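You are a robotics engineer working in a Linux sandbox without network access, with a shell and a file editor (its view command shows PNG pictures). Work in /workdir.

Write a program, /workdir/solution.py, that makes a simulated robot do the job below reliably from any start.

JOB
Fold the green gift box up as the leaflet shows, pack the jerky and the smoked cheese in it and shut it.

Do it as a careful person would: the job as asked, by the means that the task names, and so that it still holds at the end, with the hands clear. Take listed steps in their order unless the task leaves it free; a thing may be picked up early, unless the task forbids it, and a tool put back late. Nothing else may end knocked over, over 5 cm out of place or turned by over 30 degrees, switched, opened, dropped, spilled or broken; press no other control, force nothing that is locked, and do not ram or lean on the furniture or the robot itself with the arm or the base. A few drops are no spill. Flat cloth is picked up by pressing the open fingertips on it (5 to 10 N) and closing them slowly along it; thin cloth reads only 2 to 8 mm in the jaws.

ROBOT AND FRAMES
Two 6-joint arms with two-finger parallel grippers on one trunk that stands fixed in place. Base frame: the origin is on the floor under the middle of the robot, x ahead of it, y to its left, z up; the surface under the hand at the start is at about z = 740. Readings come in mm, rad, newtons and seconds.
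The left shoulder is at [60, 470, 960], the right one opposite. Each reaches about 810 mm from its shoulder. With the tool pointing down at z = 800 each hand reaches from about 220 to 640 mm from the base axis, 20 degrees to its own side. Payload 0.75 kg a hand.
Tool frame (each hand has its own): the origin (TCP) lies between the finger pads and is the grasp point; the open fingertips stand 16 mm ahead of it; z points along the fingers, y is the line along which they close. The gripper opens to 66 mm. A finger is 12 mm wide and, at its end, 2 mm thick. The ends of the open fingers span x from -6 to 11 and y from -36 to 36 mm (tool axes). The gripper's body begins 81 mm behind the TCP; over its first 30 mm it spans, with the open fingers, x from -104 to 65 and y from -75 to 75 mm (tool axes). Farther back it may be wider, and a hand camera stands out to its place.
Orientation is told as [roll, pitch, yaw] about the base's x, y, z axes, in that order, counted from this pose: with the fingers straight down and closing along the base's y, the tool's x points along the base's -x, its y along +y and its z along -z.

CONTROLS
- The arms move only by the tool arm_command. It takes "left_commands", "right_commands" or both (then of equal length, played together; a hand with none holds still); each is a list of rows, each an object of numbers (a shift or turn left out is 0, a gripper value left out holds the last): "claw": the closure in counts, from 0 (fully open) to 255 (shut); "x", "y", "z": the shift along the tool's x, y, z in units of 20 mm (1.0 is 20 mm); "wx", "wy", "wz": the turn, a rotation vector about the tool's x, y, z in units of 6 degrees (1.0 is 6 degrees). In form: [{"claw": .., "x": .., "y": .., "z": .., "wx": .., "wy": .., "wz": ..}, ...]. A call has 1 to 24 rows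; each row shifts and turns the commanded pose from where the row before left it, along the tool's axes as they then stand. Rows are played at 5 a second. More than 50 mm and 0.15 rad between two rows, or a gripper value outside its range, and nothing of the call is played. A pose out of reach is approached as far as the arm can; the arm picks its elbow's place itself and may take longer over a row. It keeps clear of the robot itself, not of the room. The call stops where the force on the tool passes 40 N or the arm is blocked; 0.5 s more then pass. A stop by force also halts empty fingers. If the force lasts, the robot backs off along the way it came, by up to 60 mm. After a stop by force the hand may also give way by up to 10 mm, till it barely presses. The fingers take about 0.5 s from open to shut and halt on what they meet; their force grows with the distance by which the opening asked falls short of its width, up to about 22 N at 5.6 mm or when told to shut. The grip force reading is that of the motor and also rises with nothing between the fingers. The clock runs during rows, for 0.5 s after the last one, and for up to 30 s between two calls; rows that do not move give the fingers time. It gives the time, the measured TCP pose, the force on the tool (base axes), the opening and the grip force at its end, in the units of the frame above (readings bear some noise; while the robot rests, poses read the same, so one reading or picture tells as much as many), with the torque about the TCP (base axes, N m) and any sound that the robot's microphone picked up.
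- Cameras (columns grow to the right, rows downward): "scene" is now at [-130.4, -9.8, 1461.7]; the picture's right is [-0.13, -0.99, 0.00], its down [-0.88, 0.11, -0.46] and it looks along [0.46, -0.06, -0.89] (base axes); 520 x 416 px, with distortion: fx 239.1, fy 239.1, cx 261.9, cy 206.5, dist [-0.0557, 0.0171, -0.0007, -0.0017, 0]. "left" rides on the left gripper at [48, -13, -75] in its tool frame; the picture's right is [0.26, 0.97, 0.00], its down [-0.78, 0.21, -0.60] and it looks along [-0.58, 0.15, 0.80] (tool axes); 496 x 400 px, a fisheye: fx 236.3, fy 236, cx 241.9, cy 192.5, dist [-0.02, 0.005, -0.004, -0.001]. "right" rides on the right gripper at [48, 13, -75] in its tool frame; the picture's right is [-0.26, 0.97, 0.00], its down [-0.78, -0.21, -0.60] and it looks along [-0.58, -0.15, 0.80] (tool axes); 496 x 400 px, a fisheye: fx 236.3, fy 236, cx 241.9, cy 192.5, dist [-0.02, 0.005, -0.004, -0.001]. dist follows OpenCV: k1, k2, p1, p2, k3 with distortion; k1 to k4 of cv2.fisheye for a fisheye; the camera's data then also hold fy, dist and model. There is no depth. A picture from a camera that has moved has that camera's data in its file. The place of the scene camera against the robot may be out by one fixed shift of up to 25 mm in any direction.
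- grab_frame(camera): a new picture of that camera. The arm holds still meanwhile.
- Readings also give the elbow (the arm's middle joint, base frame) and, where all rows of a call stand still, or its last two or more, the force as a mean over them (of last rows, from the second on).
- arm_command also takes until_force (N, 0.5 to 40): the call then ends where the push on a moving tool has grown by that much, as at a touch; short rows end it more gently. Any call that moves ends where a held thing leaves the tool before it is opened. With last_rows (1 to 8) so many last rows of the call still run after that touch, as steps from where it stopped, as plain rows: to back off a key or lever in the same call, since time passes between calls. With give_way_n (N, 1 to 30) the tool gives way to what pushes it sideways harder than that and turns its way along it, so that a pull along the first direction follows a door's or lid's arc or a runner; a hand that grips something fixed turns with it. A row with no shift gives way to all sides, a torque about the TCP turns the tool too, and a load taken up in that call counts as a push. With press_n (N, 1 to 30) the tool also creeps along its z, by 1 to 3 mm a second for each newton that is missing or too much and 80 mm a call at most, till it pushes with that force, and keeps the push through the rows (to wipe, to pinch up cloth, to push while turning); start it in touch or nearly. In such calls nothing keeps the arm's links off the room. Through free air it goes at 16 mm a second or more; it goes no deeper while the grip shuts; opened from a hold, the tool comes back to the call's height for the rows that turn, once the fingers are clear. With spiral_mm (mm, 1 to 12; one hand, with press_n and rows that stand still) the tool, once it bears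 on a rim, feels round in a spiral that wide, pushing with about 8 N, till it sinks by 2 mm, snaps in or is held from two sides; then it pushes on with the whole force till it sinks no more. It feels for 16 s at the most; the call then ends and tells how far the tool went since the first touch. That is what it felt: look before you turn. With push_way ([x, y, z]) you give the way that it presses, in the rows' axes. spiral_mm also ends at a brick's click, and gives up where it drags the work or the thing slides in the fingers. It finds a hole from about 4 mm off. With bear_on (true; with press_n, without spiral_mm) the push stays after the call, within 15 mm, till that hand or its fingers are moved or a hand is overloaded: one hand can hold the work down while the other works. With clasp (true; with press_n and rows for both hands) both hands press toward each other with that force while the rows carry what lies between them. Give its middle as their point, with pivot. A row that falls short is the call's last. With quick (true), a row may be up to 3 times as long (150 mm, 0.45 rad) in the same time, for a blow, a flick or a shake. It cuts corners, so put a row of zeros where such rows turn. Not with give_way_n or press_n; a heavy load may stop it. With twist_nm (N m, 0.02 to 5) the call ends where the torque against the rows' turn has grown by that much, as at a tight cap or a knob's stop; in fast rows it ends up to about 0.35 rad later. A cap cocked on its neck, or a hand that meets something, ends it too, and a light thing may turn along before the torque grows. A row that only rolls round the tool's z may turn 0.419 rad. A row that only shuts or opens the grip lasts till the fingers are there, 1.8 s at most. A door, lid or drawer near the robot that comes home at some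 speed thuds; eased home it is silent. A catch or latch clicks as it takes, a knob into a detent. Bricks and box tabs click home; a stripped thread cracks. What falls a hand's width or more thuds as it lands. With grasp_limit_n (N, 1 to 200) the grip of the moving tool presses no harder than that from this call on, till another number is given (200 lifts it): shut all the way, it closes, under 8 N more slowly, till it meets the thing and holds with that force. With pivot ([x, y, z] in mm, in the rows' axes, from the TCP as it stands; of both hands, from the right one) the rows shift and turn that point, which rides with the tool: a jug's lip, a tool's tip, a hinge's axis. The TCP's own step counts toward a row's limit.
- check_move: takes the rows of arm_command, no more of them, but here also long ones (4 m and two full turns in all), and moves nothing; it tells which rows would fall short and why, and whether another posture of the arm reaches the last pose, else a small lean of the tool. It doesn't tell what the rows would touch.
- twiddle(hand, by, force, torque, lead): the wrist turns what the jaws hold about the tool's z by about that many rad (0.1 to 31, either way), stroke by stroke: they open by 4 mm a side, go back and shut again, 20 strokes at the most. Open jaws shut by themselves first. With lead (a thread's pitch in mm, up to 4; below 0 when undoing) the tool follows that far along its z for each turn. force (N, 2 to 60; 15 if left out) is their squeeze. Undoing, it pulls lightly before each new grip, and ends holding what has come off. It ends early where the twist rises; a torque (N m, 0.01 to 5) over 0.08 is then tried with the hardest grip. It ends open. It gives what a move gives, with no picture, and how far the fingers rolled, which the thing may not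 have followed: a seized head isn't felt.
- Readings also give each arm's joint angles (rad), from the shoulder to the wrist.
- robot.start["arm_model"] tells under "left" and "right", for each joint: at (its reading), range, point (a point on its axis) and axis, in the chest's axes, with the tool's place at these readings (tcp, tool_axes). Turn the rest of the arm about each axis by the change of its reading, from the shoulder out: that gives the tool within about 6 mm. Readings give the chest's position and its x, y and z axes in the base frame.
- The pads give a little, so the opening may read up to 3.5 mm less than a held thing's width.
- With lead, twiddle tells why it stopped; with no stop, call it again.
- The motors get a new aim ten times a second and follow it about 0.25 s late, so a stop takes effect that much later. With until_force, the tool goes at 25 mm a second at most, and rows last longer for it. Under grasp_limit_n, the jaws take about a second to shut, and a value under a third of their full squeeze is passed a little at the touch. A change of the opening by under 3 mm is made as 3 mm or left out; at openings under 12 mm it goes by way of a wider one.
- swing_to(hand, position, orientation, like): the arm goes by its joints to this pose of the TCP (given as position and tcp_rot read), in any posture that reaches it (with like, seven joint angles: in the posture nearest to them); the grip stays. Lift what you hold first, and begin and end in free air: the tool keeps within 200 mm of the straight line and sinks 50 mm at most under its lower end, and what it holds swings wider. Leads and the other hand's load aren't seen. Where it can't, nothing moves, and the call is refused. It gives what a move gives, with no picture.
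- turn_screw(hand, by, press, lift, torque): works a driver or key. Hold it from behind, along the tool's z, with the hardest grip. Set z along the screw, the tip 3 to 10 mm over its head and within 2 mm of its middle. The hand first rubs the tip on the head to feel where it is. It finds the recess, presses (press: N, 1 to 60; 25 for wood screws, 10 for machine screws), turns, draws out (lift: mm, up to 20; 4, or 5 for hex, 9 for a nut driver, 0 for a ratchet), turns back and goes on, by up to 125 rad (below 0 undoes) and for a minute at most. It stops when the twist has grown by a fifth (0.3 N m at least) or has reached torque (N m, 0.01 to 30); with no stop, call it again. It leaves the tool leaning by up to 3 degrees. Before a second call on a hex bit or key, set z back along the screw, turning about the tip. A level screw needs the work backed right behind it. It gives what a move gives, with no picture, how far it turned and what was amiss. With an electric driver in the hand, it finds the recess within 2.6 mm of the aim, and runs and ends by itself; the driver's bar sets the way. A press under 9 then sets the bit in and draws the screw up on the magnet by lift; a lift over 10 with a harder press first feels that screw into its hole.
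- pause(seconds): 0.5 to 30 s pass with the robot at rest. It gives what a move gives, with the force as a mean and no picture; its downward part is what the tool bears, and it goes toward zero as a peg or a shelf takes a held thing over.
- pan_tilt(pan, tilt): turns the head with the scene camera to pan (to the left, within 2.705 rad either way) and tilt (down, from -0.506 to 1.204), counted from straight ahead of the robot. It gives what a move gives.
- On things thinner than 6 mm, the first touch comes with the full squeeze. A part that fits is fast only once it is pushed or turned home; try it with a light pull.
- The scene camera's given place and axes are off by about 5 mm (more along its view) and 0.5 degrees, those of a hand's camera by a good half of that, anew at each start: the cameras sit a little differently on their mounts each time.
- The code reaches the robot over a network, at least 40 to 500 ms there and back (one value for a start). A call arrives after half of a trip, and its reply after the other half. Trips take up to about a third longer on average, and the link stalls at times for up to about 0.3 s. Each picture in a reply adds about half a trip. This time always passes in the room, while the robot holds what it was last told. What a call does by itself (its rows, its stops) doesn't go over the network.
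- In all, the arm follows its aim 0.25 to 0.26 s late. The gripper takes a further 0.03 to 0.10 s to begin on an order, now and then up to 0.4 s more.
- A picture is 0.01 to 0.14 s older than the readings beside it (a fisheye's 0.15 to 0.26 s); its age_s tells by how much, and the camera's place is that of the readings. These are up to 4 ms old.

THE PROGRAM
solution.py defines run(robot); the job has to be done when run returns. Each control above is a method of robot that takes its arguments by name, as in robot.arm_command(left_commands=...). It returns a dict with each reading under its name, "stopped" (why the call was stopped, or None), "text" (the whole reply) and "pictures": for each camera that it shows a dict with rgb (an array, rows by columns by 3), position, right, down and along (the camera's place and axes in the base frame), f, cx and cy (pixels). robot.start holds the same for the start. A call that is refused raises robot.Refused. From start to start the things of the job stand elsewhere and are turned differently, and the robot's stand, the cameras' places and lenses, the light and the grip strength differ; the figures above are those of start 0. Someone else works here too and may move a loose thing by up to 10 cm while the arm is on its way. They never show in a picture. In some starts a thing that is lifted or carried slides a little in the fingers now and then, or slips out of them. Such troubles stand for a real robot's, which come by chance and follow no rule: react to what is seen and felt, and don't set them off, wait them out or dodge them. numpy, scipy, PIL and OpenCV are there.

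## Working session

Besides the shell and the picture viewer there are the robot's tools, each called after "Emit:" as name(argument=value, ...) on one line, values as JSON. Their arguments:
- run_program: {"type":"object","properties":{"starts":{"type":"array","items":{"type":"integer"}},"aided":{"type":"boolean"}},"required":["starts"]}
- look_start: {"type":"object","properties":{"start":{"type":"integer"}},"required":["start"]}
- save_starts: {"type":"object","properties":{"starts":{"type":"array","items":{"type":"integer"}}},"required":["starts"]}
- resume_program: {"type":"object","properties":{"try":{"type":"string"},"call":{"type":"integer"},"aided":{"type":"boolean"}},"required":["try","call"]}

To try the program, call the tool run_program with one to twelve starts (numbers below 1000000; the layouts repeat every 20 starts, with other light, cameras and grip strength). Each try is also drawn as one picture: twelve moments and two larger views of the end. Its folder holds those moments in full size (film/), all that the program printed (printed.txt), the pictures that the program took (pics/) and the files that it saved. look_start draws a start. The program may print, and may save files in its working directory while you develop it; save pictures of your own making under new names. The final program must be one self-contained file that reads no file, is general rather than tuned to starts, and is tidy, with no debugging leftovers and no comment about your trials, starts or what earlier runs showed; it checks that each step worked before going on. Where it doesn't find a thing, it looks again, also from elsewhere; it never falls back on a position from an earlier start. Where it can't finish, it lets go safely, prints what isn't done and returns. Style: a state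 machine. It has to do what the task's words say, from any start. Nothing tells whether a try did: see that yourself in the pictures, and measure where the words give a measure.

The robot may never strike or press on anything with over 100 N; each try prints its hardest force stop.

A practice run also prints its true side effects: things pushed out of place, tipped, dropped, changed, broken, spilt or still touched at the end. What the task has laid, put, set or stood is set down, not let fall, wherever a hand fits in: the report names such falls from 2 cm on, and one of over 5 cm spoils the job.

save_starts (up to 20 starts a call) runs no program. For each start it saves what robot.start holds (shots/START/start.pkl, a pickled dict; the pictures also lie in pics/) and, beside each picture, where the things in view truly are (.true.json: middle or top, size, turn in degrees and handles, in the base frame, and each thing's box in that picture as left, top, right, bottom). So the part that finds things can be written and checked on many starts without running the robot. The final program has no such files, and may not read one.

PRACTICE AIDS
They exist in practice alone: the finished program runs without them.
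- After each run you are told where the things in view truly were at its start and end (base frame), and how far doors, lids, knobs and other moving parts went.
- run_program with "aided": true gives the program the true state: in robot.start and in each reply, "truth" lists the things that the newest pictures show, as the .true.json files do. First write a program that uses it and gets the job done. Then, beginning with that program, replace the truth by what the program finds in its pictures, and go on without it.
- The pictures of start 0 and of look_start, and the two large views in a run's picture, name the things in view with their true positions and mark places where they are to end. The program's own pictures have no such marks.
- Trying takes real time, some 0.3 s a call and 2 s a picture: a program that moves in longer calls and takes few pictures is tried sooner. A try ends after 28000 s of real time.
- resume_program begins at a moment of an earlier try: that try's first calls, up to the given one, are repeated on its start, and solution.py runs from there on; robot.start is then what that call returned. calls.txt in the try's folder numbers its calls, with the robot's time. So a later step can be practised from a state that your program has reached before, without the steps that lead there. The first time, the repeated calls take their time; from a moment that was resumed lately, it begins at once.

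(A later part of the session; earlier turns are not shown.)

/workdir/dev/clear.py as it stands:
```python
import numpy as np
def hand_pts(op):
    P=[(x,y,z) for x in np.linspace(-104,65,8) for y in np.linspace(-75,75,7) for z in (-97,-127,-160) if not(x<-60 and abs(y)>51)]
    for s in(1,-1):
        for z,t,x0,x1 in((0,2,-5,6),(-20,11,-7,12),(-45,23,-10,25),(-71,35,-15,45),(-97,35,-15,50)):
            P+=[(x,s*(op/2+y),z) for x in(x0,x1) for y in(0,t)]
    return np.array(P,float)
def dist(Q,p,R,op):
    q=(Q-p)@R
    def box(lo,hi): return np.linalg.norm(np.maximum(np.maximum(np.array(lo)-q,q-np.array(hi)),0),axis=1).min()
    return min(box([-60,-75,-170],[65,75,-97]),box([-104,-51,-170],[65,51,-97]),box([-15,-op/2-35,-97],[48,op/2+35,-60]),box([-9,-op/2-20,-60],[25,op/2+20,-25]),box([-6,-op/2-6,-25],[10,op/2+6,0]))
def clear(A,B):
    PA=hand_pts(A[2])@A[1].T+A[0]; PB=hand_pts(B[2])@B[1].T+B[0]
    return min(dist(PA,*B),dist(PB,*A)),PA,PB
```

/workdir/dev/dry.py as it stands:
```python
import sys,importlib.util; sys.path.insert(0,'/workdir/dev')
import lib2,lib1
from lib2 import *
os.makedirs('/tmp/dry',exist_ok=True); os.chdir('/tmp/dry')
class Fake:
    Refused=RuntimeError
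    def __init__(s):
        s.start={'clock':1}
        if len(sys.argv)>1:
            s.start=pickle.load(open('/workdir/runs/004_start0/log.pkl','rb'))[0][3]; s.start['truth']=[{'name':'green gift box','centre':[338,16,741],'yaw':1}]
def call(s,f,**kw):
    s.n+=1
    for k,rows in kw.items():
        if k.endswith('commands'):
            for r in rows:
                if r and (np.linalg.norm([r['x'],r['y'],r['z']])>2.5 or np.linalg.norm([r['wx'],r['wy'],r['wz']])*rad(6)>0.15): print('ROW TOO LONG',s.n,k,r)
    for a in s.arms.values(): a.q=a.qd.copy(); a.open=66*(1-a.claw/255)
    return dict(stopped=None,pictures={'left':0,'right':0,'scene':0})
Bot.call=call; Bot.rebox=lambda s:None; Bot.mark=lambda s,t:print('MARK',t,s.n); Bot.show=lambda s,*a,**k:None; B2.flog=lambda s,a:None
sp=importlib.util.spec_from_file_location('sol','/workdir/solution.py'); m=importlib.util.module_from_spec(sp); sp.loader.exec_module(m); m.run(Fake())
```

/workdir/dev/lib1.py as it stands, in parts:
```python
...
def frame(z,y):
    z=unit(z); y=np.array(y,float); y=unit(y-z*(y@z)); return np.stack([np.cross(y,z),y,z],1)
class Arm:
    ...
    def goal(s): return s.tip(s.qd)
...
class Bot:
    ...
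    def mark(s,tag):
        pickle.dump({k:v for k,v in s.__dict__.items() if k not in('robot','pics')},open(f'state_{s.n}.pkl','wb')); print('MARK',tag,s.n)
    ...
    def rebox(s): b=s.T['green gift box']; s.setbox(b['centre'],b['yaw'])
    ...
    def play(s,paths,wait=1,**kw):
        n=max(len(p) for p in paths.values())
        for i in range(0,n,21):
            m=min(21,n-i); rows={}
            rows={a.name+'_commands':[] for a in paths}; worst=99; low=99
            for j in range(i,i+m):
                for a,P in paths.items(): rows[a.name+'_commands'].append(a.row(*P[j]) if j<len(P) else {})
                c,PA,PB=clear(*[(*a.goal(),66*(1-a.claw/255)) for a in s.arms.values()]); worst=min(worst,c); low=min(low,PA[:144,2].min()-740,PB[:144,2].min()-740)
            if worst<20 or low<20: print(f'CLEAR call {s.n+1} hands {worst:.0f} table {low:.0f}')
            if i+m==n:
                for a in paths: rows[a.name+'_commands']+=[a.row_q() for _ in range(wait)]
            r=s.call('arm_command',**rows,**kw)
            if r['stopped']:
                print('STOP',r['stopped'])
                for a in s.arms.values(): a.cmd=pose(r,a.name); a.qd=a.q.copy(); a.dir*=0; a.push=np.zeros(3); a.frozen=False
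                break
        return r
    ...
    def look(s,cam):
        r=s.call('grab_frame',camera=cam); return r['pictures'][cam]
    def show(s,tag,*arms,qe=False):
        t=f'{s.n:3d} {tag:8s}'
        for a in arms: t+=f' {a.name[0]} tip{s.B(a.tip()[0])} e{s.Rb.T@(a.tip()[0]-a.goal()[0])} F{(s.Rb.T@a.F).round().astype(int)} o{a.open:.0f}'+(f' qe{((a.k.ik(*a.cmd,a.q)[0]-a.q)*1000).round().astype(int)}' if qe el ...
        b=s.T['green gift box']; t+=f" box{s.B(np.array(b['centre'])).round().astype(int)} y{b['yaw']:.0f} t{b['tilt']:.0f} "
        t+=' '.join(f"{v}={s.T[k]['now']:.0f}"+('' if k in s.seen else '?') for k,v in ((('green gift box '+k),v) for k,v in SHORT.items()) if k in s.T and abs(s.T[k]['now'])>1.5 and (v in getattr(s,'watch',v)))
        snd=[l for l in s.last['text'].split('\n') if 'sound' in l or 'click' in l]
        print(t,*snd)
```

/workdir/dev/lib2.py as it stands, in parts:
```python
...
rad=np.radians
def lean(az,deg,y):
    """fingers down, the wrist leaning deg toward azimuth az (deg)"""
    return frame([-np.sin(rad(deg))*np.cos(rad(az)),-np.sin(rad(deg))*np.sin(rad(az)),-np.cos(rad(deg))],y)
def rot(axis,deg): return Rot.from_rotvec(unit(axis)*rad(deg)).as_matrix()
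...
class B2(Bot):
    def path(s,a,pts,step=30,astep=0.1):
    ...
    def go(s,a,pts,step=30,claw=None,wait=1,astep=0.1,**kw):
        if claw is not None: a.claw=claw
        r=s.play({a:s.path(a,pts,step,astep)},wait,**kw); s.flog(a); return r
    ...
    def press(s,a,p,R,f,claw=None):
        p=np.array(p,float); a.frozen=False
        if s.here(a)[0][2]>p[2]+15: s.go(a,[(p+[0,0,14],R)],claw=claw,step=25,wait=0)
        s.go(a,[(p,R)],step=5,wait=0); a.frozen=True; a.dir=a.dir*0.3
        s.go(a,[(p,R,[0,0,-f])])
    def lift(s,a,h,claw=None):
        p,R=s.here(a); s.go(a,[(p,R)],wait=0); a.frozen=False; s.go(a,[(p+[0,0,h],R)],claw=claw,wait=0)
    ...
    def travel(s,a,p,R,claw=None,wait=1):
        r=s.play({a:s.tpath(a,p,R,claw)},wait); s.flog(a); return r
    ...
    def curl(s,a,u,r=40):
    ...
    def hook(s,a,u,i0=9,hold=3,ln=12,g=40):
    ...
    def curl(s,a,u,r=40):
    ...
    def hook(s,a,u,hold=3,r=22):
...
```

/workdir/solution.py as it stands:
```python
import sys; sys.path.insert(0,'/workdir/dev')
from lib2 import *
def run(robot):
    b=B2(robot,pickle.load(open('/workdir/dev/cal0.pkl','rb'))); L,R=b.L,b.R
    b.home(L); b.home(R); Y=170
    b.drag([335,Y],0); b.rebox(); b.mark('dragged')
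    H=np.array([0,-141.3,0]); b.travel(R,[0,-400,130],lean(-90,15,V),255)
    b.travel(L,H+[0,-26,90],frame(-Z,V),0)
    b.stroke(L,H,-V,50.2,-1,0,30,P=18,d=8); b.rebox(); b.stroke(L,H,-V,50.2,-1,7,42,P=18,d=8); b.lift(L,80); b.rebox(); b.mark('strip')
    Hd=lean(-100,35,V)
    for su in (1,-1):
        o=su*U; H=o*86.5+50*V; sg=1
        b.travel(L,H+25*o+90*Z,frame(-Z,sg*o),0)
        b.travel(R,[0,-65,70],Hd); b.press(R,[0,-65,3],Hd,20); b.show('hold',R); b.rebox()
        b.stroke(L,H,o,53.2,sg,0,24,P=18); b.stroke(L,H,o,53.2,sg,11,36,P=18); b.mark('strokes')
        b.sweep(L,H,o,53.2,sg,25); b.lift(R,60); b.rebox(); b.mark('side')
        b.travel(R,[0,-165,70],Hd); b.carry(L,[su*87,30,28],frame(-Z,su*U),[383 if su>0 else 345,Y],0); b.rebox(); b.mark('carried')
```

```bash
cd /workdir; sed -i 's/Hd=lean(-100,35,V)/Hd=lean(-105,42,V)/' solution.py; python3 dev/dry.py 0
```

```text
MARK dragged 7
MARK strip 24
CLEAR call 28 hands 52 table 13
CLEAR call 29 hands 58 table 13
CLEAR call 30 hands 36 table 13
CLEAR call 31 hands 35 table 13
CLEAR call 32 hands 35 table 13
CLEAR call 33 hands 35 table 13
CLEAR call 34 hands 16 table 13
CLEAR call 35 hands 16 table 13
CLEAR call 36 hands 16 table 13
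CLEAR call 37 hands 35 table 13
CLEAR call 38 hands 35 table 13
CLEAR call 39 hands 35 table 13
CLEAR call 40 hands 16 table 13
CLEAR call 41 hands 16 table 13
CLEAR call 42 hands 16 table 13
MARK strokes 42
CLEAR call 43 hands 16 table 13
CLEAR call 44 hands 16 table 13
CLEAR call 45 hands 16 table 13
CLEAR call 47 hands 16 table 13
CLEAR call 48 hands 33 table 13
CLEAR call 49 hands 16 table 43
MARK side 49
MARK carried 57
CLEAR call 62 hands 76 table 13
CLEAR call 63 hands 79 table 13
CLEAR call 64 hands 55 table 13
CLEAR call 65 hands 55 table 13
CLEAR call 66 hands 55 table 13
CLEAR call 67 hands 55 table 13
CLEAR call 68 hands 55 table 13
CLEAR call 69 hands 55 table 13
CLEAR call 70 hands 55 table 13
CLEAR call 71 hands 55 table 13
CLEAR call 72 hands 55 table 13
CLEAR call 73 hands 55 table 13
CLEAR call 74 hands 55 table 13
CLEAR call 75 hands 55 table 13
CLEAR call 76 hands 55 table 13
MARK strokes 76
CLEAR call 77 hands 55 table 13
CLEAR call 78 hands 55 table 13
CLEAR call 79 hands 55 table 13
CLEAR call 81 hands 55 table 13
CLEAR call 82 hands 65 table 13
MARK side 83
MARK carried 91
```

```bash
cd /workdir; sed -i 's/Hd=lean(-105,42,V)/Hd=lean(-105,40,V)/' solution.py; sed -i 's/if worst<20 or low<20/if worst<10 or low<10/' dev/lib1.py; python3 dev/dry.py 0
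```

```text
MARK dragged 7
MARK strip 24
MARK strokes 42
MARK side 49
MARK carried 57
MARK strokes 76
MARK side 83
MARK carried 91
```

Emit:
run_program(starts=[0], aided=true)

```text
start 0: the program ran to its end; ended at 187 s after 92 calls; force stops 0; side effects: none; picture: runs/031_start0/film.png
truly, at the start (base frame, mm): green gift box middle [338.0, 16.0, 741.0], turned 1.0 degrees; jerky middle [381.0, -315.0, 750.0], turned 174.0 degrees; green gift box inside top [338.0, 17.0, 743.0], turned 1.0 degrees; smoked cheese middle [466.0, -228.0, 751.0], turned 161.0 degrees; green gift box left side middle [224.0, 14.0, 741.0], turned to -0.0 degrees (shut 90.0, open 0.0); green gift box back wall middle [336.0, 124.0, 741.0], turned to -0.0 degrees (shut 90.0, open 0.0); green gift box left back ear middle [223.0, 122.0, 741.0], turned to 0.0 degrees (shut 90.0, open 0.0); green gift box front wall middle [339.0, -93.0, 741.0], turned to -0.0 degrees (shut 90.0, open 0.0); green gift box left front ear middle [226.0, -93.0, 741.0], turned to -0.0 degrees (shut 90.0, open 0.0); condenser middle [408.0, -513.0, 748.0], turned -90.0 degrees; green gift box wall top middle [340.0, -122.0, 741.0], turned to -0.0 degrees (shut 90.0, open 0.0); breaker points middle [333.0, -513.0, 748.0], turned -90.0 degrees; green gift box right side middle [451.0, 17.0, 741.0], turned to -0.0 degrees (shut 90.0, open 0.0); green gift box inner wall middle [340.0, -152.0, 741.0], turned to -0.0 degrees (shut 90.0, open 0.0); green gift box right back ear middle [449.0, 125.0, 741.0], turned to 0.0 degrees (shut 90.0, open 0.0); green gift box right front ear middle [452.0, -90.0, 741.0], turned to -0.0 degrees (shut 90.0, open 0.0)
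truly, at the end (base frame, mm): green gift box middle [344.0, 169.0, 742.0], turned 0.0 degrees; jerky middle [381.0, -315.0, 750.0], turned 174.0 degrees; green gift box inside top [344.0, 170.0, 743.0], turned 0.0 degrees; smoked cheese middle [466.0, -228.0, 751.0], turned 161.0 degrees; green gift box left side middle [255.0, 169.0, 768.0], turned to 85.5 degrees (shut 90.0, open 0.0); green gift box inner wall middle [344.0, 3.0, 750.0], turned to 18.4 degrees (shut 90.0, open 0.0); green gift box wall top middle [344.0, 31.0, 742.0], turned to 0.6 degrees (shut 90.0, open 0.0); green gift box left back ear middle [247.0, 275.0, 767.0], turned to -16.4 degrees (shut 90.0, open 0.0); green gift box front wall middle [344.0, 60.0, 742.0], turned to 0.1 degrees (shut 90.0, open 0.0); green gift box right front ear middle [445.0, 65.0, 768.0], turned to -30.2 degrees (shut 90.0, open 0.0); green gift box back wall middle [344.0, 277.0, 742.0], turned to -0.0 degrees (shut 90.0, open 0.0); green gift box left front ear middle [247.0, 62.0, 767.0], turned to -16.4 degrees (shut 90.0, open 0.0); green gift box right side middle [431.0, 169.0, 768.0], turned to 89.3 degrees (shut 90.0, open 0.0); green gift box left lid wing middle [241.0, 383.0, 742.0], turned to 0.0 degrees (shut 90.0, open 0.0); green gift box right back ear middle [446.0, 272.0, 768.0], turned to -32.5 degrees (shut 90.0, open 0.0); gift box leaflet middle [598.0, 36.0, 873.0], turned -91.0 degrees
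truly, parts that move: green gift box left side turns from 90 (shut) to 0 (open) degrees: -0 at the start, -0 to 149.3 on the way, 85.5 at the end; green gift box back wall turns from 90 (shut) to 0 (open) degrees: -0 at the start, -0.3 to 0.1 on the way, -0 at the end; green gift box left back ear turns from 90 (shut) to 0 (open) degrees: 0 at the start, -38 to 0.2 on the way, -16.4 at the end; green gift box front wall turns from 90 (shut) to 0 (open) degrees: -0 at the start, -0.1 to 0.1 on the way, 0.1 at the end; green gift box left front ear turns from 90 (shut) to 0 (open) degrees: -0 at the start, -38.1 to 0.1 on the way, -16.4 at the end; green gift box wall top turns from 90 (shut) to 0 (open) degrees: -0 at the start, -0 to 13.1 on the way, 0.6 at the end; green gift box right side turns from 90 (shut) to 0 (open) degrees: -0 at the start, -0 to 157.5 on the way, 89.3 at the end; green gift box inner wall turns from 90 (shut) to 0 (open) degrees: -0 at the start, -0 to 45 on the way, 18.4 at the end
  1.7 -1.9] F[-8  6  4] o2 box[0 0 2] y0 t0 Rs=90 RFe=-31 RBe=-33 I=18
 58 off      l tip[86.3 32.1 76.2] e[-0.7  2.1 -1.8] F[ 1  0 -6] o66 box[0 0 2] y0 t0 Rs=90 RFe=-31 RBe=-33 I=18
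MARK carried 58
 64 hold     r tip[ -1.4 -64.9   5.2] e[-1.4  0.1  2.2] F[ 6  7 16] o0 box[0 0 1] y0 t0 Rs=90 RFe=-30 RBe=-33 I=18
 67 press    l tip[-113.5   49.5    2. ] e[-1.  -0.5  0.1] F[-1 -1 17] o66 box[0 0 1] y0 t0 Rs=90 RFe=-30 RBe=-33 I=18
 68 close    l tip[-110.9   49.7    1.8] e[-1.3 -0.3 -0.1] F[-1  2 15] o60 box[-1  0  1] y0 t0 Rs=90 RFe=-30 RBe=-33 I=18
 69 roll     l tip[-107.4   49.9   14.6] e[-1.1 -0.1 -0.4] F[-8  7 24] o58 box[-1  0  1] y0 t0 Ls=29 Rs=90 RFe=-30 RBe=-33 I=18
 71 open     l tip[-114.7   50.     9.4] e[-2.2  0.  -0.5] F[ 5 -5 -6] o66 box[-1  0  1] y0 t0 Ls=9 Rs=90 RFe=-30 RBe=-33 I=18
 73 press    l tip[-114.9   51.1    1.7] e[-2.4  1.1 -0.1] F[ 0  0 15] o66 box[-1  0  1] y0 t0 Ls=9 Rs=90 RFe=-30 RBe=-33 I=18
 74 close    l tip[-111.2   50.9    1.7] e[-2.2  0.9 -0.2] F[-2  4 17] o58 box[-1  0  1] y0 t0 Ls=9 Rs=90 RFe=-30 RBe=-33 I=18
 75 roll     l tip[-103.9   51.1   19.5] e[-1.9  1.1  0.2] F[-13  11  29] o54 box[-1 -1  1] y0 t0 Ls=51 Rs=90 RFe=-30 RBe=-33 I=18
 77 open     l tip[-114.6   50.     9.9] e[-2.1  0.   0. ] F[ 4 -5 -5] o66 box[-1 -1  1] y0 t0 Ls=22 Rs=90 RFe=-30 RBe=-33 I=18
MARK strokes 77
 78 sweep    l tip[-53.6  49.4  40.4] e[ 1.4 -0.6  0.2] F[-10   5   4] o66 box[ 4 -3  1] y-3 t0 Ls=85 Rs=89 RFe=-30 RBe=-32 I=18
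 79 at 148 r44 l tip[-17.5  47.8  26.2] e[ 2.3 -2.2  2.7] F[-11   3  15] o66 box[ 4 -3  1] y-3 t0 Ls=142 Rs=89 LFe=-14 RFe=-30 LBe=-14 RBe=-32 I=18
 80 at 152 r44 l tip[-15.6  47.8  23.7] e[ 2.7 -2.2  2.9] F[-10   4  16] o66 box[ 4 -3  1] y-3 t0 Ls=147 Rs=89 LFe=-28 RFe=-30 LBe=-28 RBe=-32 I=18
 81 at 154 r44 l tip[-15.   47.9  22.4] e[ 3.3 -2.1  1.6] F[-9  2 14] o66 box[ 4 -3  1] y-3 t0 Ls=149 Rs=89 LFe=-38 RFe=-30 LBe=-38 RBe=-32 I=18
 82 back     l tip[-69.9  49.2  67.2] e[-0.5 -0.8 -1. ] F[ 6 -5 -4] o66 box[ 4 -3  1] y-3 t0 Ls=85 Rs=89 LFe=-16 RFe=-30 LBe=-16 RBe=-32 I=18
MARK side 84
 88 pinch    l tip[-89.7  30.   26.9] e[-2.7 -0.  -1.1] F[0 0 3] o2 box[-2  0  1] y-3 t0 Ls=90 Rs=89 LFe=-16 RFe=-30 LBe=-16 RBe=-32 I=18
 90 carry    l tip[-89.2  29.2  27.1] e[-2.2 -0.8 -0.9] F[ 2 -2  4] o2 box[-1 -1  2] y0 t0 Ls=90 Rs=89 LFe=-16 RFe=-30 LBe=-16 RBe=-32 I=18
 92 off      l tip[-88.8  28.6  77.8] e[-1.8 -1.4 -0.2] F[ 0  0 -6] o66 box[-1 -1  2] y0 t0 Ls=86 Rs=89 LFe=-16 RFe=-30 LBe=-16 RBe=-32 I=18
MARK carried 92
```

```bash
cd /workdir; cat >> dev/lib2.py <<'EOF'
    def ear(s,a,su,sv,hold=3,a0=-20,top=152):
        H=np.array([su*86.5,sv*78.3,32])
        def P(al,dz=0):
            e=np.cos(rad(al))*sv*V-np.sin(rad(al))*su*U; x=su*e
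            return (H+34*e+dz*Z,frame(-Z,np.cross(-Z,x)))
        s.travel(a,*P(a0,45),60); s.go(a,[P(a0)]); s.show('ear',a)
        a.claw=255; s.play({a:s.path(a,[P(a0)])*4},grasp_limit_n=15); s.show('pinch',a)
        s.go(a,[P(x) for x in np.linspace(a0,top,int((top-a0)/8)+2)[1:]],astep=.142); s.call('pause',seconds=hold); s.show('turn',a)
        s.go(a,[P(x) for x in np.linspace(top,90,9)[1:]],astep=.142,wait=0); a.claw=100; s.play({a:[a.goal()]*2}); s.go(a,[P(90,45)]); s.show('off',a)
EOF
echo "031_start0 92" > dev/resume.txt
cat > solution.py <<'EOF'
import sys; sys.path.insert(0,'/workdir/dev')
from lib2 import *
def run(robot):
    b=B2(robot,pickle.load(open('/workdir/dev/cal0.pkl','rb'))); L,R=b.L,b.R
    for su in (1,-1):
        Hd=lean(-85,29,rot(Z,-su*42)@U); b.travel(R,[-su*65,-178,50],Hd); b.press(R,[-su*65,-178,3],Hd,18); b.show('hold',R)
        for sv in (-1,1): b.rebox(); b.ear(L,su,sv)
        b.lift(R,50); b.mark('ears')
    b.travel(L,[0,60,170],frame([0,-.2,-1],U),0); b.look('left'); b.mark('seen')
EOF
python3 dev/dry.py
```

```text
MARK ears 116
MARK ears 140
MARK seen 142
```

Emit:
resume_program(try="031_start0", call=92, aided=true)

```text
start 0: the program ran to its end; ended at 307 s after 50 calls; force stops 0; side effects: none; picture: runs/032_start0/film.png
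truly, at the start (base frame, mm): green gift box middle [338.0, 16.0, 741.0], turned 1.0 degrees; jerky middle [381.0, -315.0, 750.0], turned 174.0 degrees; green gift box inside top [338.0, 17.0, 743.0], turned 1.0 degrees; smoked cheese middle [466.0, -228.0, 751.0], turned 161.0 degrees; green gift box left side middle [224.0, 14.0, 741.0], turned to -0.0 degrees (shut 90.0, open 0.0); green gift box back wall middle [336.0, 124.0, 741.0], turned to -0.0 degrees (shut 90.0, open 0.0); green gift box left back ear middle [223.0, 122.0, 741.0], turned to 0.0 degrees (shut 90.0, open 0.0); green gift box front wall middle [339.0, -93.0, 741.0], turned to -0.0 degrees (shut 90.0, open 0.0); green gift box left front ear middle [226.0, -93.0, 741.0], turned to -0.0 degrees (shut 90.0, open 0.0); condenser middle [408.0, -513.0, 748.0], turned -90.0 degrees; green gift box wall top middle [340.0, -122.0, 741.0], turned to -0.0 degrees (shut 90.0, open 0.0); breaker points middle [333.0, -513.0, 748.0], turned -90.0 degrees; green gift box right side middle [451.0, 17.0, 741.0], turned to -0.0 degrees (shut 90.0, open 0.0); green gift box inner wall middle [340.0, -152.0, 741.0], turned to -0.0 degrees (shut 90.0, open 0.0); green gift box right back ear middle [449.0, 125.0, 741.0], turned to 0.0 degrees (shut 90.0, open 0.0); green gift box right front ear middle [452.0, -90.0, 741.0], turned to -0.0 degrees (shut 90.0, open 0.0)
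truly, at the end (base frame, mm): green gift box middle [342.0, 170.0, 742.0], turned 0.0 degrees; jerky middle [381.0, -315.0, 750.0], turned 174.0 degrees; green gift box inside top [342.0, 172.0, 743.0], turned 0.0 degrees; smoked cheese middle [466.0, -228.0, 751.0], turned 161.0 degrees; green gift box inner wall middle [343.0, 3.0, 747.0], turned to 13.6 degrees (shut 90.0, open 0.0); green gift box wall top middle [343.0, 32.0, 742.0], turned to -1.3 degrees (shut 90.0, open 0.0); green gift box right front ear middle [400.0, 89.0, 770.0], turned to 84.2 degrees (shut 90.0, open 0.0); green gift box front wall middle [343.0, 62.0, 742.0], turned to -0.8 degrees (shut 90.0, open 0.0); green gift box right back ear middle [399.0, 251.0, 769.0], turned to 85.0 degrees (shut 90.0, open 0.0); green gift box left back ear middle [282.0, 250.0, 770.0], turned to 86.0 degrees (shut 90.0, open 0.0); green gift box left front ear middle [283.0, 89.0, 771.0], turned to 84.0 degrees (shut 90.0, open 0.0); green gift box right side middle [429.0, 171.0, 769.0], turned to 88.5 degrees (shut 90.0, open 0.0); green gift box back wall middle [341.0, 278.0, 742.0], turned to 0.2 degrees (shut 90.0, open 0.0); gift box leaflet middle [598.0, 36.0, 873.0], turned -91.0 degrees; green gift box left side middle [253.0, 170.0, 769.0], turned to 86.1 degrees (shut 90.0, open 0.0); green gift box lid middle [340.0, 381.0, 741.0], turned to 0.1 degrees (shut 90.0, open 0.0)
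truly, parts that move: green gift box left side turns from 90 (shut) to 0 (open) degrees: -0 at the start, -0 to 149.3 on the way, 86.1 at the end; green gift box back wall turns from 90 (shut) to 0 (open) degrees: -0 at the start, -1.6 to 0.4 on the way, 0.2 at the end; green gift box left back ear turns from 90 (shut) to 0 (open) degrees: 0 at the start, -38 to 148.9 on the way, 86 at the end; green gift box front wall turns from 90 (shut) to 0 (open) degrees: -0 at the start, -4.6 to 0.1 on the way, -0.8 at the end; green gift box left front ear turns from 90 (shut) to 0 (open) degrees: -0 at the start, -38.1 to 144.5 on the way, 84 at the end; green gift box wall top turns from 90 (shut) to 0 (open) degrees: -0 at the start, -4.6 to 13.1 on the way, -1.3 at the end; green gift box right side turns from 90 (shut) to 0 (open) degrees: -0 at the start, -0 to 157.5 on the way, 88.5 at the end; green gift box inner wall turns from 90 (shut) to 0 (open) degrees: -0 at the start, -0 to 45 on the way, 13.6 at the end
ear      l tip[  97.6 -109.6   29.2] e[-0.5  0.7 -2.8] F[ 1 -1  3] o52 box[0 0 3] y0 t1 Ls=85 Rs=89 LFe=-16 RFe=-30 LBe=-16 RBe=-32 F=-2 T=-5 I=6
 99 pinch    l tip[  96.9 -107.7   24.4] e[-1.2  2.6 -7.6] F[-1  1  2] o2 box[-1  0  2] y0 t0 Ls=85 Rs=90 LFe=-16 RFe=-20 LBe=-16 RBe=-32 T=-5 I=5
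102 turn     l tip[ 68.8 -51.2  31.1] e[-1.7 -2.9 -0.9] F[-8  5  2] o4 box[-1 -1  9] y0 t1 Ls=85 Rs=84 LFe=-16 RFe=145 LBe=-16 RBe=-32 F=-4 T=-4 I=9 B=-2
105 off      l tip[ 50.2 -79.7  74.9] e[-2.3 -1.4 -2.1] F[ 0  0 -5] o40 box[-2  0  6] y0 t0 Ls=85 Rs=87 LFe=-16 RFe=84 LBe=-16 RBe=-32 F=-4 T=-4 I=8
107 ear      l tip[ 96.8 111.4  30.9] e[-1.3  1.1 -1.1] F[0 0 3] o50 box[0 0 6] y0 t0 Ls=85 Rs=87 LFe=-16 RFe=84 LBe=-16 RBe=-32 F=-4 T=-4 I=8
108 pinch    l tip[ 96.4 111.8  29.5] e[-1.7  1.5 -2.5] F[ 1 -1  2] o2 box[0 0 5] y1 t1 Ls=85 Rs=89 LFe=-16 RFe=84 LBe=-16 RBe=-21 F=-5 T=-4 I=8
111 turn     l tip[69.8 50.7 31.7] e[-0.8  2.4 -0.3] F[-7  8  3] o3 box[1 0 5] y0 t1 Ls=85 Rs=87 LFe=-16 RFe=84 LBe=-16 RBe=148 T=-4 I=6
114 off      l tip[52.2 79.3 75.6] e[-0.3  1.  -1.4] F[ 0  1 -6] o40 box[1 0 4] y0 t0 Ls=85 Rs=88 LFe=-16 RFe=84 LBe=-16 RBe=85 F=-2 T=-4 I=6
MARK ears 116
120 hold     r tip[  66.5 -177.9    3.8] e[1.5 0.1 0.8] F[-1 -1 15] o0 box[0 0 3] y0 t1 Ls=85 Rs=88 LFe=-16 RFe=84 LBe=-16 RBe=85 F=-2 T=-4 I=6
122 ear      l tip[ -99.5 -110.8   31.6] e[-1.4 -0.5 -0.4] F[ 0 -1  4] o50 box[0 0 3] y0 t1 Ls=85 Rs=88 LFe=-16 RFe=84 LBe=-16 RBe=85 F=-2 T=-4 I=6
123 pinch    l tip[ -98.8 -108.8   30.2] e[-0.6  1.5 -1.8] F[-1  3  2] o2 box[0 0 4] y0 t0 Ls=87 Rs=88 LFe=-22 RFe=84 LBe=-16 RBe=85 T=-4 I=6
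126 turn     l tip[-72.1 -52.8  32.8] e[-1.5 -4.5  0.8] F[ 5 -8 -5] o4 box[0 0 4] y1 t1 Ls=84 Rs=88 LFe=144 RFe=84 LBe=-16 RBe=85 F=-4 T=-4 I=7
129 off      l tip[-53.7 -80.3  75.6] e[-1.2 -2.  -1.4] F[ 1  0 -6] o40 box[0 0 4] y0 t0 Ls=86 Rs=88 LFe=84 RFe=84 LBe=-16 RBe=85 F=-2 T=-4 I=6
131 ear      l tip[-99.1 109.3  32.9] e[-1.  -0.9  0.9] F[ 1 -1  3] o50 box[0 0 4] y0 t0 Ls=86 Rs=88 LFe=84 RFe=84 LBe=-16 RBe=85 F=-2 T=-4 I=6
132 pinch    l tip[-101.   111.6   31. ] e[-2.8  1.4 -1. ] F[0 0 2] o2 box[1 0 3] y0 t0 Ls=89 Rs=88 LFe=84 RFe=84 LBe=-20 RBe=85 F=-2 T=-4 I=6
135 turn     l tip[-70.1  46.4  31.6] e[ 0.4 -1.8 -0.4] F[ 5 -5 -3] o3 box[0 0 3] y0 t1 Ls=88 Rs=88 LFe=84 RFe=84 LBe=149 RBe=85 F=-2 T=-4 I=6
138 off      l tip[-52.2  77.6  74.3] e[ 0.3 -0.7 -2.7] F[-1 -1 -6] o40 box[0 0 3] y0 t1 Ls=86 Rs=88 LFe=84 RFe=84 LBe=86 RBe=85 F=-2 T=-4 I=6
MARK ears 140
MARK seen 142
```

```bash
cd /workdir; cut -c1-190 runs/032*/printed.txt | head -20; python3 dev/mont.py - : 1 1.5
```

```text
 96 hold     r tip[ -64.7 -176.5    4.2] e[0.3 1.5 1.2] F[ 1  2 14] o0 box[0 2 3] y0 t1 Ls=85 Rs=89 LFe=-16 RFe=-30 LBe=-16 RBe=-32 F=-2 T=-5 I=6
 98 ear      l tip[  97.6 -109.6   29.2] e[-0.5  0.7 -2.8] F[ 1 -1  3] o52 box[0 0 3] y0 t1 Ls=85 Rs=89 LFe=-16 RFe=-30 LBe=-16 RBe=-32 F=-2 T=-5 I=6
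 99 pinch    l tip[  96.9 -107.7   24.4] e[-1.2  2.6 -7.6] F[-1  1  2] o2 box[-1  0  2] y0 t0 Ls=85 Rs=90 LFe=-16 RFe=-20 LBe=-16 RBe=-32 T=-5 I=5
102 turn     l tip[ 68.8 -51.2  31.1] e[-1.7 -2.9 -0.9] F[-8  5  2] o4 box[-1 -1  9] y0 t1 Ls=85 Rs=84 LFe=-16 RFe=145 LBe=-16 RBe=-32 F=-4 T=-4 I=9 B=-2
105 off      l tip[ 50.2 -79.7  74.9] e[-2.3 -1.4 -2.1] F[ 0  0 -5] o40 box[-2  0  6] y0 t0 Ls=85 Rs=87 LFe=-16 RFe=84 LBe=-16 RBe=-32 F=-4 T=-4 I=8
107 ear      l tip[ 96.8 111.4  30.9] e[-1.3  1.1 -1.1] F[0 0 3] o50 box[0 0 6] y0 t0 Ls=85 Rs=87 LFe=-16 RFe=84 LBe=-16 RBe=-32 F=-4 T=-4 I=8
108 pinch    l tip[ 96.4 111.8  29.5] e[-1.7  1.5 -2.5] F[ 1 -1  2] o2 box[0 0 5] y1 t1 Ls=85 Rs=89 LFe=-16 RFe=84 LBe=-16 RBe=-21 F=-5 T=-4 I=8
111 turn     l tip[69.8 50.7 31.7] e[-0.8  2.4 -0.3] F[-7  8  3] o3 box[1 0 5] y0 t1 Ls=85 Rs=87 LFe=-16 RFe=84 LBe=-16 RBe=148 T=-4 I=6
114 off      l tip[52.2 79.3 75.6] e[-0.3  1.  -1.4] F[ 0  1 -6] o40 box[1 0 4] y0 t0 Ls=85 Rs=88 LFe=-16 RFe=84 LBe=-16 RBe=85 F=-2 T=-4 I=6
MARK ears 116
120 hold     r tip[  66.5 -177.9    3.8] e[1.5 0.1 0.8] F[-1 -1 15] o0 box[0 0 3] y0 t1 Ls=85 Rs=88 LFe=-16 RFe=84 LBe=-16 RBe=85 F=-2 T=-4 I=6
122 ear      l tip[ -99.5 -110.8   31.6] e[-1.4 -0.5 -0.4] F[ 0 -1  4] o50 box[0 0 3] y0 t1 Ls=85 Rs=88 LFe=-16 RFe=84 LBe=-16 RBe=85 F=-2 T=-4 I=6
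123 pinch    l tip[ -98.8 -108.8   30.2] e[-0.6  1.5 -1.8] F[-1  3  2] o2 box[0 0 4] y0 t0 Ls=87 Rs=88 LFe=-22 RFe=84 LBe=-16 RBe=85 T=-4 I=6
126 turn     l tip[-72.1 -52.8  32.8] e[-1.5 -4.5  0.8] F[ 5 -8 -5] o4 box[0 0 4] y1 t1 Ls=84 Rs=88 LFe=144 RFe=84 LBe=-16 RBe=85 F=-4 T=-4 I=7
129 off      l tip[-53.7 -80.3  75.6] e[-1.2 -2.  -1.4] F[ 1  0 -6] o40 box[0 0 4] y0 t0 Ls=86 Rs=88 LFe=84 RFe=84 LBe=-16 RBe=85 F=-2 T=-4 I=6
131 ear      l tip[-99.1 109.3  32.9] e[-1.  -0.9  0.9] F[ 1 -1  3] o50 box[0 0 4] y0 t0 Ls=86 Rs=88 LFe=84 RFe=84 LBe=-16 RBe=85 F=-2 T=-4 I=6
132 pinch    l tip[-101.   111.6   31. ] e[-2.8  1.4 -1. ] F[0 0 2] o2 box[1 0 3] y0 t0 Ls=89 Rs=88 LFe=84 RFe=84 LBe=-20 RBe=85 F=-2 T=-4 I=6
135 turn     l tip[-70.1  46.4  31.6] e[ 0.4 -1.8 -0.4] F[ 5 -5 -3] o3 box[0 0 3] y0 t1 Ls=88 Rs=88 LFe=84 RFe=84 LBe=149 RBe=85 F=-2 T=-4 I=6
138 off      l tip[-52.2  77.6  74.3] e[ 0.3 -0.7 -2.7] F[-1 -1 -6] o40 box[0 0 3] y0 t1 Ls=86 Rs=88 LFe=84 RFe=84 LBe=86 RBe=85 F=-2 T=-4 I=6
MARK ears 140
```

View /workdir/v.png

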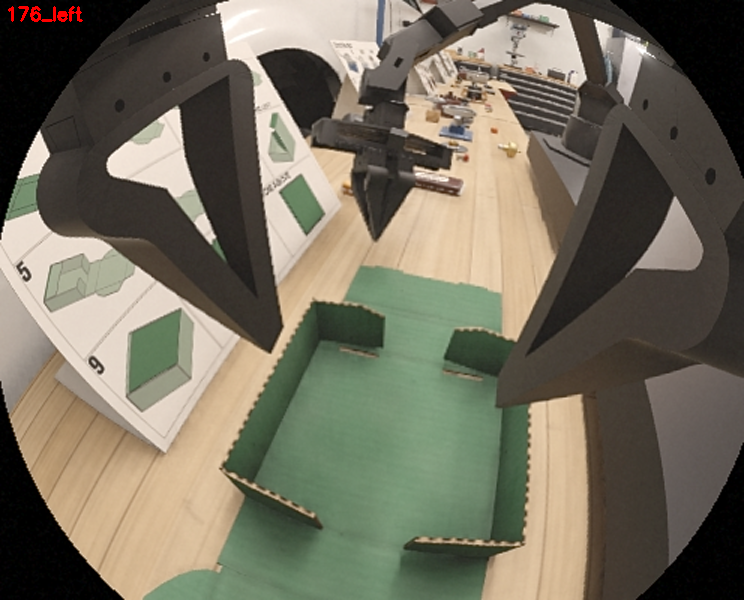

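```bash
cd /workdir; cat runs/030_start0/solution.py
```

```text
import sys; sys.path.insert(0,'/workdir/dev')
from lib2 import *
def run(robot):
    b=B2(robot,pickle.load(open('/workdir/dev/cal0.pkl','rb'))); L,R=b.L,b.R; b.watch='Ls Rs LFe RFe F T I'.split()
    b.hook(R,5); b.rebox(); b.mark('hooked')
    b.curl(R,0); b.look('right'); b.mark('rolled')
```

```bash
cd /workdir; echo "032_start0 142" > dev/resume.txt; cat runs/029_start0/solution.py
cat > solution.py <<'EOF'
import sys; sys.path.insert(0,'/workdir/dev')
from lib2 import *
def run(robot):
    b=B2(robot,pickle.load(open('/workdir/dev/cal0.pkl','rb'))); L,R=b.L,b.R; b.watch='Ls Rs LFe RFe F T I'.split(); b.rebox()
    Hd=lean(90,33,V); b.travel(L,[12,22,90],Hd,255); b.press(L,[12,22,3],Hd,25); b.rebox(); b.show('hold',L)
    b.hook(R,5); b.rebox(); b.mark('hooked')
    b.curl(R,0); b.look('right'); b.mark('rolled')
EOF
python3 dev/dry.py
```

```text
import sys; sys.path.insert(0,'/workdir/dev')
from lib2 import *
def run(robot):
    b=B2(robot,pickle.load(open('/workdir/dev/cal0.pkl','rb'))); L,R=b.L,b.R; b.watch='Ls Rs LFe RFe F T I'.split()
    Hf=lean(90,33,V)
    b.lift(L,90); b.home(L); b.home(R); b.travel(L,[12,22,85],Hf,255); b.press(L,[12,22,4],Hf,25); b.show('hold',L); b.rebox(); b.mark('held')
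    b.hook(R,0); b.rebox(); b.mark('hooked')
    b.curl(R,0); b.look('right'); b.mark('rolled')
MARK hooked 158
MARK rolled 174
```

Emit:
resume_program(try="032_start0", call=142, aided=true)

```text
start 0: the program ran to its end; ended at 365 s after 32 calls; force stops 0; side effects: jerky box is still touched; picture: runs/033_start0/film.png
truly, at the start (base frame, mm): green gift box middle [338.0, 16.0, 741.0], turned 1.0 degrees; jerky middle [381.0, -315.0, 750.0], turned 174.0 degrees; green gift box inside top [338.0, 17.0, 743.0], turned 1.0 degrees; smoked cheese middle [466.0, -228.0, 751.0], turned 161.0 degrees; green gift box left side middle [224.0, 14.0, 741.0], turned to -0.0 degrees (shut 90.0, open 0.0); green gift box back wall middle [336.0, 124.0, 741.0], turned to -0.0 degrees (shut 90.0, open 0.0); green gift box left back ear middle [223.0, 122.0, 741.0], turned to 0.0 degrees (shut 90.0, open 0.0); green gift box front wall middle [339.0, -93.0, 741.0], turned to -0.0 degrees (shut 90.0, open 0.0); green gift box left front ear middle [226.0, -93.0, 741.0], turned to -0.0 degrees (shut 90.0, open 0.0); condenser middle [408.0, -513.0, 748.0], turned -90.0 degrees; green gift box wall top middle [340.0, -122.0, 741.0], turned to -0.0 degrees (shut 90.0, open 0.0); breaker points middle [333.0, -513.0, 748.0], turned -90.0 degrees; green gift box right side middle [451.0, 17.0, 741.0], turned to -0.0 degrees (shut 90.0, open 0.0); green gift box inner wall middle [340.0, -152.0, 741.0], turned to -0.0 degrees (shut 90.0, open 0.0); green gift box right back ear middle [449.0, 125.0, 741.0], turned to 0.0 degrees (shut 90.0, open 0.0); green gift box right front ear middle [452.0, -90.0, 741.0], turned to -0.0 degrees (shut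 90.0, open 0.0)
truly, at the end (base frame, mm): green gift box middle [343.0, 171.0, 741.0], turned 0.0 degrees; jerky middle [381.0, -315.0, 750.0], turned 174.0 degrees; green gift box inside top [343.0, 172.0, 743.0], turned 0.0 degrees; smoked cheese middle [466.0, -228.0, 751.0], turned 161.0 degrees; green gift box inner wall middle [344.0, 77.0, 803.0], turned to 74.6 degrees (shut 90.0, open 0.0); green gift box wall top middle [344.0, 55.0, 787.0], turned to 23.7 degrees (shut 90.0, open 0.0); green gift box right back ear middle [401.0, 252.0, 769.0], turned to 85.0 degrees (shut 90.0, open 0.0); green gift box right side middle [431.0, 171.0, 768.0], turned to 87.6 degrees (shut 90.0, open 0.0); green gift box front wall middle [344.0, 72.0, 762.0], turned to 51.7 degrees (shut 90.0, open 0.0); green gift box back wall middle [343.0, 279.0, 741.0], turned to 0.0 degrees (shut 90.0, open 0.0); green gift box left front ear middle [284.0, 89.0, 770.0], turned to 84.3 degrees (shut 90.0, open 0.0); green gift box left back ear middle [284.0, 251.0, 770.0], turned to 86.0 degrees (shut 90.0, open 0.0); green gift box right front ear middle [402.0, 90.0, 769.0], turned to 85.4 degrees (shut 90.0, open 0.0); green gift box left side middle [255.0, 170.0, 768.0], turned to 86.1 degrees (shut 90.0, open 0.0); green gift box lid middle [342.0, 382.0, 741.0], turned to -0.0 degrees (shut 90.0, open 0.0); green gift box right lid wing middle [445.0, 386.0, 742.0], turned to 0.0 degrees (shut 90.0, open 0.0)
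truly, parts that move: green gift box left side turns from 90 (shut) to 0 (open) degrees: -0 at the start, -0 to 91.2 on the way, 86.1 at the end; green gift box back wall turns from 90 (shut) to 0 (open) degrees: -0 at the start, -1.6 to 0.4 on the way, 0 at the end; green gift box left back ear turns from 90 (shut) to 0 (open) degrees: 0 at the start, -19.8 to 148.9 on the way, 86 at the end; green gift box front wall turns from 90 (shut) to 0 (open) degrees: -0 at the start, -4.6 to 90.5 on the way, 51.7 at the end; green gift box left front ear turns from 90 (shut) to 0 (open) degrees: -0 at the start, -21.6 to 144.5 on the way, 84.3 at the end; green gift box wall top turns from 90 (shut) to 0 (open) degrees: -0 at the start, -4.6 to 52.1 on the way, 23.7 at the end; green gift box right side turns from 90 (shut) to 0 (open) degrees: -0 at the start, -0 to 90.3 on the way, 87.6 at the end; green gift box inner wall turns from 90 (shut) to 0 (open) degrees: -0 at the start, -0 to 127.8 on the way, 74.6 at the end
ip[   3.5 -159.8   17.4] e[-1.5 -2.7  0.6] F[ -5 -10  22] o3 box[0 0 1] y0 t0 Ls=86 Rs=88 LFe=84 RFe=84 I=36
152 turn     r tip[   4.7 -138.3   29.2] e[-0.3  2.3  5.7] F[ -7 -12  15] o2 box[0 0 1] y0 t0 Ls=86 Rs=88 LFe=84 RFe=84 T=2 I=89
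153 hoist    r tip[   4.5 -121.4   69.9] e[-0.5  0.2  2. ] F[-12 -26   2] o2 box[1 0 1] y0 t0 Ls=86 Rs=88 LFe=84 RFe=85 F=43 T=4 I=46
155 open     r tip[   6.4 -126.8   37.9] e[ 1.4 -3.  -1. ] F[-10 -21   2] o34 box[1 0 1] y0 t0 Ls=86 Rs=88 LFe=84 RFe=84 F=19 T=3 I=57
157 push     r tip[   5.9 -110.9   21.8] e[ 0.9 -6.8 -7.3] F[8 9 0] o36 box[1 0 1] y0 t0 Ls=86 Rs=88 LFe=84 RFe=84 F=8 T=10 I=128
158 back     r tip[   5.2 -112.1   50.3] e[ 0.2 -0.8 -0. ] F[ 9 17 -3] o66 box[1 0 1] y0 t0 Ls=86 Rs=88 LFe=84 RFe=84 F=18 I=72
MARK hooked 158
159 pre      r tip[  -0.1 -131.7   28.7] e[-0.1 -0.4  0.8] F[2 2 2] o66 box[0 0 1] y0 t0 Ls=86 Rs=88 LFe=84 RFe=84 F=18 I=72
160 raise    r tip[ -1.4 -88.5  54.1] e[-1.4  0.2  2.7] F[-3 -8 -3] o66 box[0 0 1] y0 t0 Ls=86 Rs=88 LFe=84 RFe=84 F=43 I=72
161 raise    r tip[ -1.1 -67.6  66.6] e[-1.1 -3.  -3.2] F[ -6 -14   1] o66 box[0 0 1] y0 t0 Ls=85 Rs=87 LFe=87 RFe=88 F=75 I=72
162 over     r tip[ -1.6 -66.   54.8] e[-1.6  0.7  2.5] F[ -6 -13   5] o54 box[0 0 1] y0 t0 Ls=85 Rs=87 LFe=88 RFe=88 F=80 T=2 I=82
163 over     r tip[ -1.3 -63.5  46.3] e[-1.3  2.4  4.8] F[ -5 -11   5] o45 box[0 0 1] y0 t0 Ls=85 Rs=87 LFe=89 RFe=89 F=86 T=4 I=95
164 over     r tip[ -0.5 -64.5  38.2] e[-0.5  3.9  7.7] F[ -6 -14   6] o36 box[0 0 1] y0 t0 Ls=85 Rs=87 LFe=90 RFe=90 F=90 T=6 I=113
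165 over     r tip[  0.  -67.7  35. ] e[ 0.   5.3 13. ] F[ -6 -19  11] o25 box[0 0 1] y0 t0 Ls=85 Rs=87 LFe=90 RFe=90 F=90 T=14 I=125
166 over     r tip[  0.  -69.6  33.5] e[ 0.   5.7 14.8] F[ -5 -14  11] o20 box[0 0 1] y0 t0 Ls=86 Rs=87 LFe=90 RFe=90 F=90 T=24 I=127
167 over     r tip[  0.1 -71.4  32.7] e[ 0.1  5.7 17. ] F[ -9 -22  13] o17 box[0 0 1] y0 t0 Ls=87 Rs=87 LFe=90 RFe=90 F=90 T=34 I=125
168 over     r tip[  0.1 -72.2  31.8] e[ 0.1  5.4 17.3] F[ -6 -18  13] o14 box[0 1 1] y0 t0 Ls=87 Rs=87 LFe=90 RFe=90 F=90 T=42 I=123
169 squeeze  r tip[  0.2 -73.9  30. ] e[ 0.2  3.7 15.5] F[ -8 -21  14] o10 box[0 1 1] y0 t0 Ls=87 Rs=87 LFe=90 RFe=90 F=90 T=52 I=123
171 open     r tip[ -4.2 -68.9  23.2] e[-4.2  8.7  8.7] F[1 0 6] o41 box[0 1 1] y0 t0 Ls=88 Rs=88 LFe=89 RFe=89 F=88 T=36 I=111
173 off      r tip[ -3.4 -76.3  83.3] e[-3.4  1.3 -1.2] F[-1 -2 -4] o41 box[0 1 1] y0 t0 Ls=86 Rs=88 LFe=84 RFe=85 F=52 T=24 I=75
MARK rolled 174
```

```bash
cd /workdir; cut -c1-170 runs/033*/printed.txt | head -14; python3 dev/mont.py - -2: 2 1.3
```

```text
146 hold     l tip[10.2 19.2  2.6] e[-1.8 -2.8 -0.4] F[-2  1 28] o0 box[0 0 1] y0 t0 Ls=86 Rs=88 LFe=84 RFe=84 I=14
148 pre      r tip[   5.3 -193.6   11.1] e[ 0.3 -1.   1.1] F[-6 -8  9] o26 box[0 0 1] y0 t0 Ls=86 Rs=88 LFe=84 RFe=84 I=14
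149 ramp     r tip[   3.  -142.7   53. ] e[-2.  -2.1 -1.9] F[-2 -2 -7] o26 box[0 0 1] y0 t0 Ls=86 Rs=88 LFe=84 RFe=84 F=20 T=6 I=26
150 pinch    r tip[   2.8 -153.3   41.9] e[-2.2 -3.3 -3.9] F[ 0 -1  2] o2 box[0 0 1] y0 t0 Ls=86 Rs=88 LFe=84 RFe=84 F=19 T=4 I=23
151 down     r tip[   3.5 -159.8   17.4] e[-1.5 -2.7  0.6] F[ -5 -10  22] o3 box[0 0 1] y0 t0 Ls=86 Rs=88 LFe=84 RFe=84 I=36
152 turn     r tip[   4.7 -138.3   29.2] e[-0.3  2.3  5.7] F[ -7 -12  15] o2 box[0 0 1] y0 t0 Ls=86 Rs=88 LFe=84 RFe=84 T=2 I=89
153 hoist    r tip[   4.5 -121.4   69.9] e[-0.5  0.2  2. ] F[-12 -26   2] o2 box[1 0 1] y0 t0 Ls=86 Rs=88 LFe=84 RFe=85 F=43 T=4 I=46
155 open     r tip[   6.4 -126.8   37.9] e[ 1.4 -3.  -1. ] F[-10 -21   2] o34 box[1 0 1] y0 t0 Ls=86 Rs=88 LFe=84 RFe=84 F=19 T=3 I=57
157 push     r tip[   5.9 -110.9   21.8] e[ 0.9 -6.8 -7.3] F[8 9 0] o36 box[1 0 1] y0 t0 Ls=86 Rs=88 LFe=84 RFe=84 F=8 T=10 I=128
158 back     r tip[   5.2 -112.1   50.3] e[ 0.2 -0.8 -0. ] F[ 9 17 -3] o66 box[1 0 1] y0 t0 Ls=86 Rs=88 LFe=84 RFe=84 F=18 I=72
MARK hooked 158
159 pre      r tip[  -0.1 -131.7   28.7] e[-0.1 -0.4  0.8] F[2 2 2] o66 box[0 0 1] y0 t0 Ls=86 Rs=88 LFe=84 RFe=84 F=18 I=72
160 raise    r tip[ -1.4 -88.5  54.1] e[-1.4  0.2  2.7] F[-3 -8 -3] o66 box[0 0 1] y0 t0 Ls=86 Rs=88 LFe=84 RFe=84 F=43 I=72
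161 raise    r tip[ -1.1 -67.6  66.6] e[-1.1 -3.  -3.2] F[ -6 -14   1] o66 box[0 0 1] y0 t0 Ls=85 Rs=87 LFe=87 RFe=88 F=75 I=72
```

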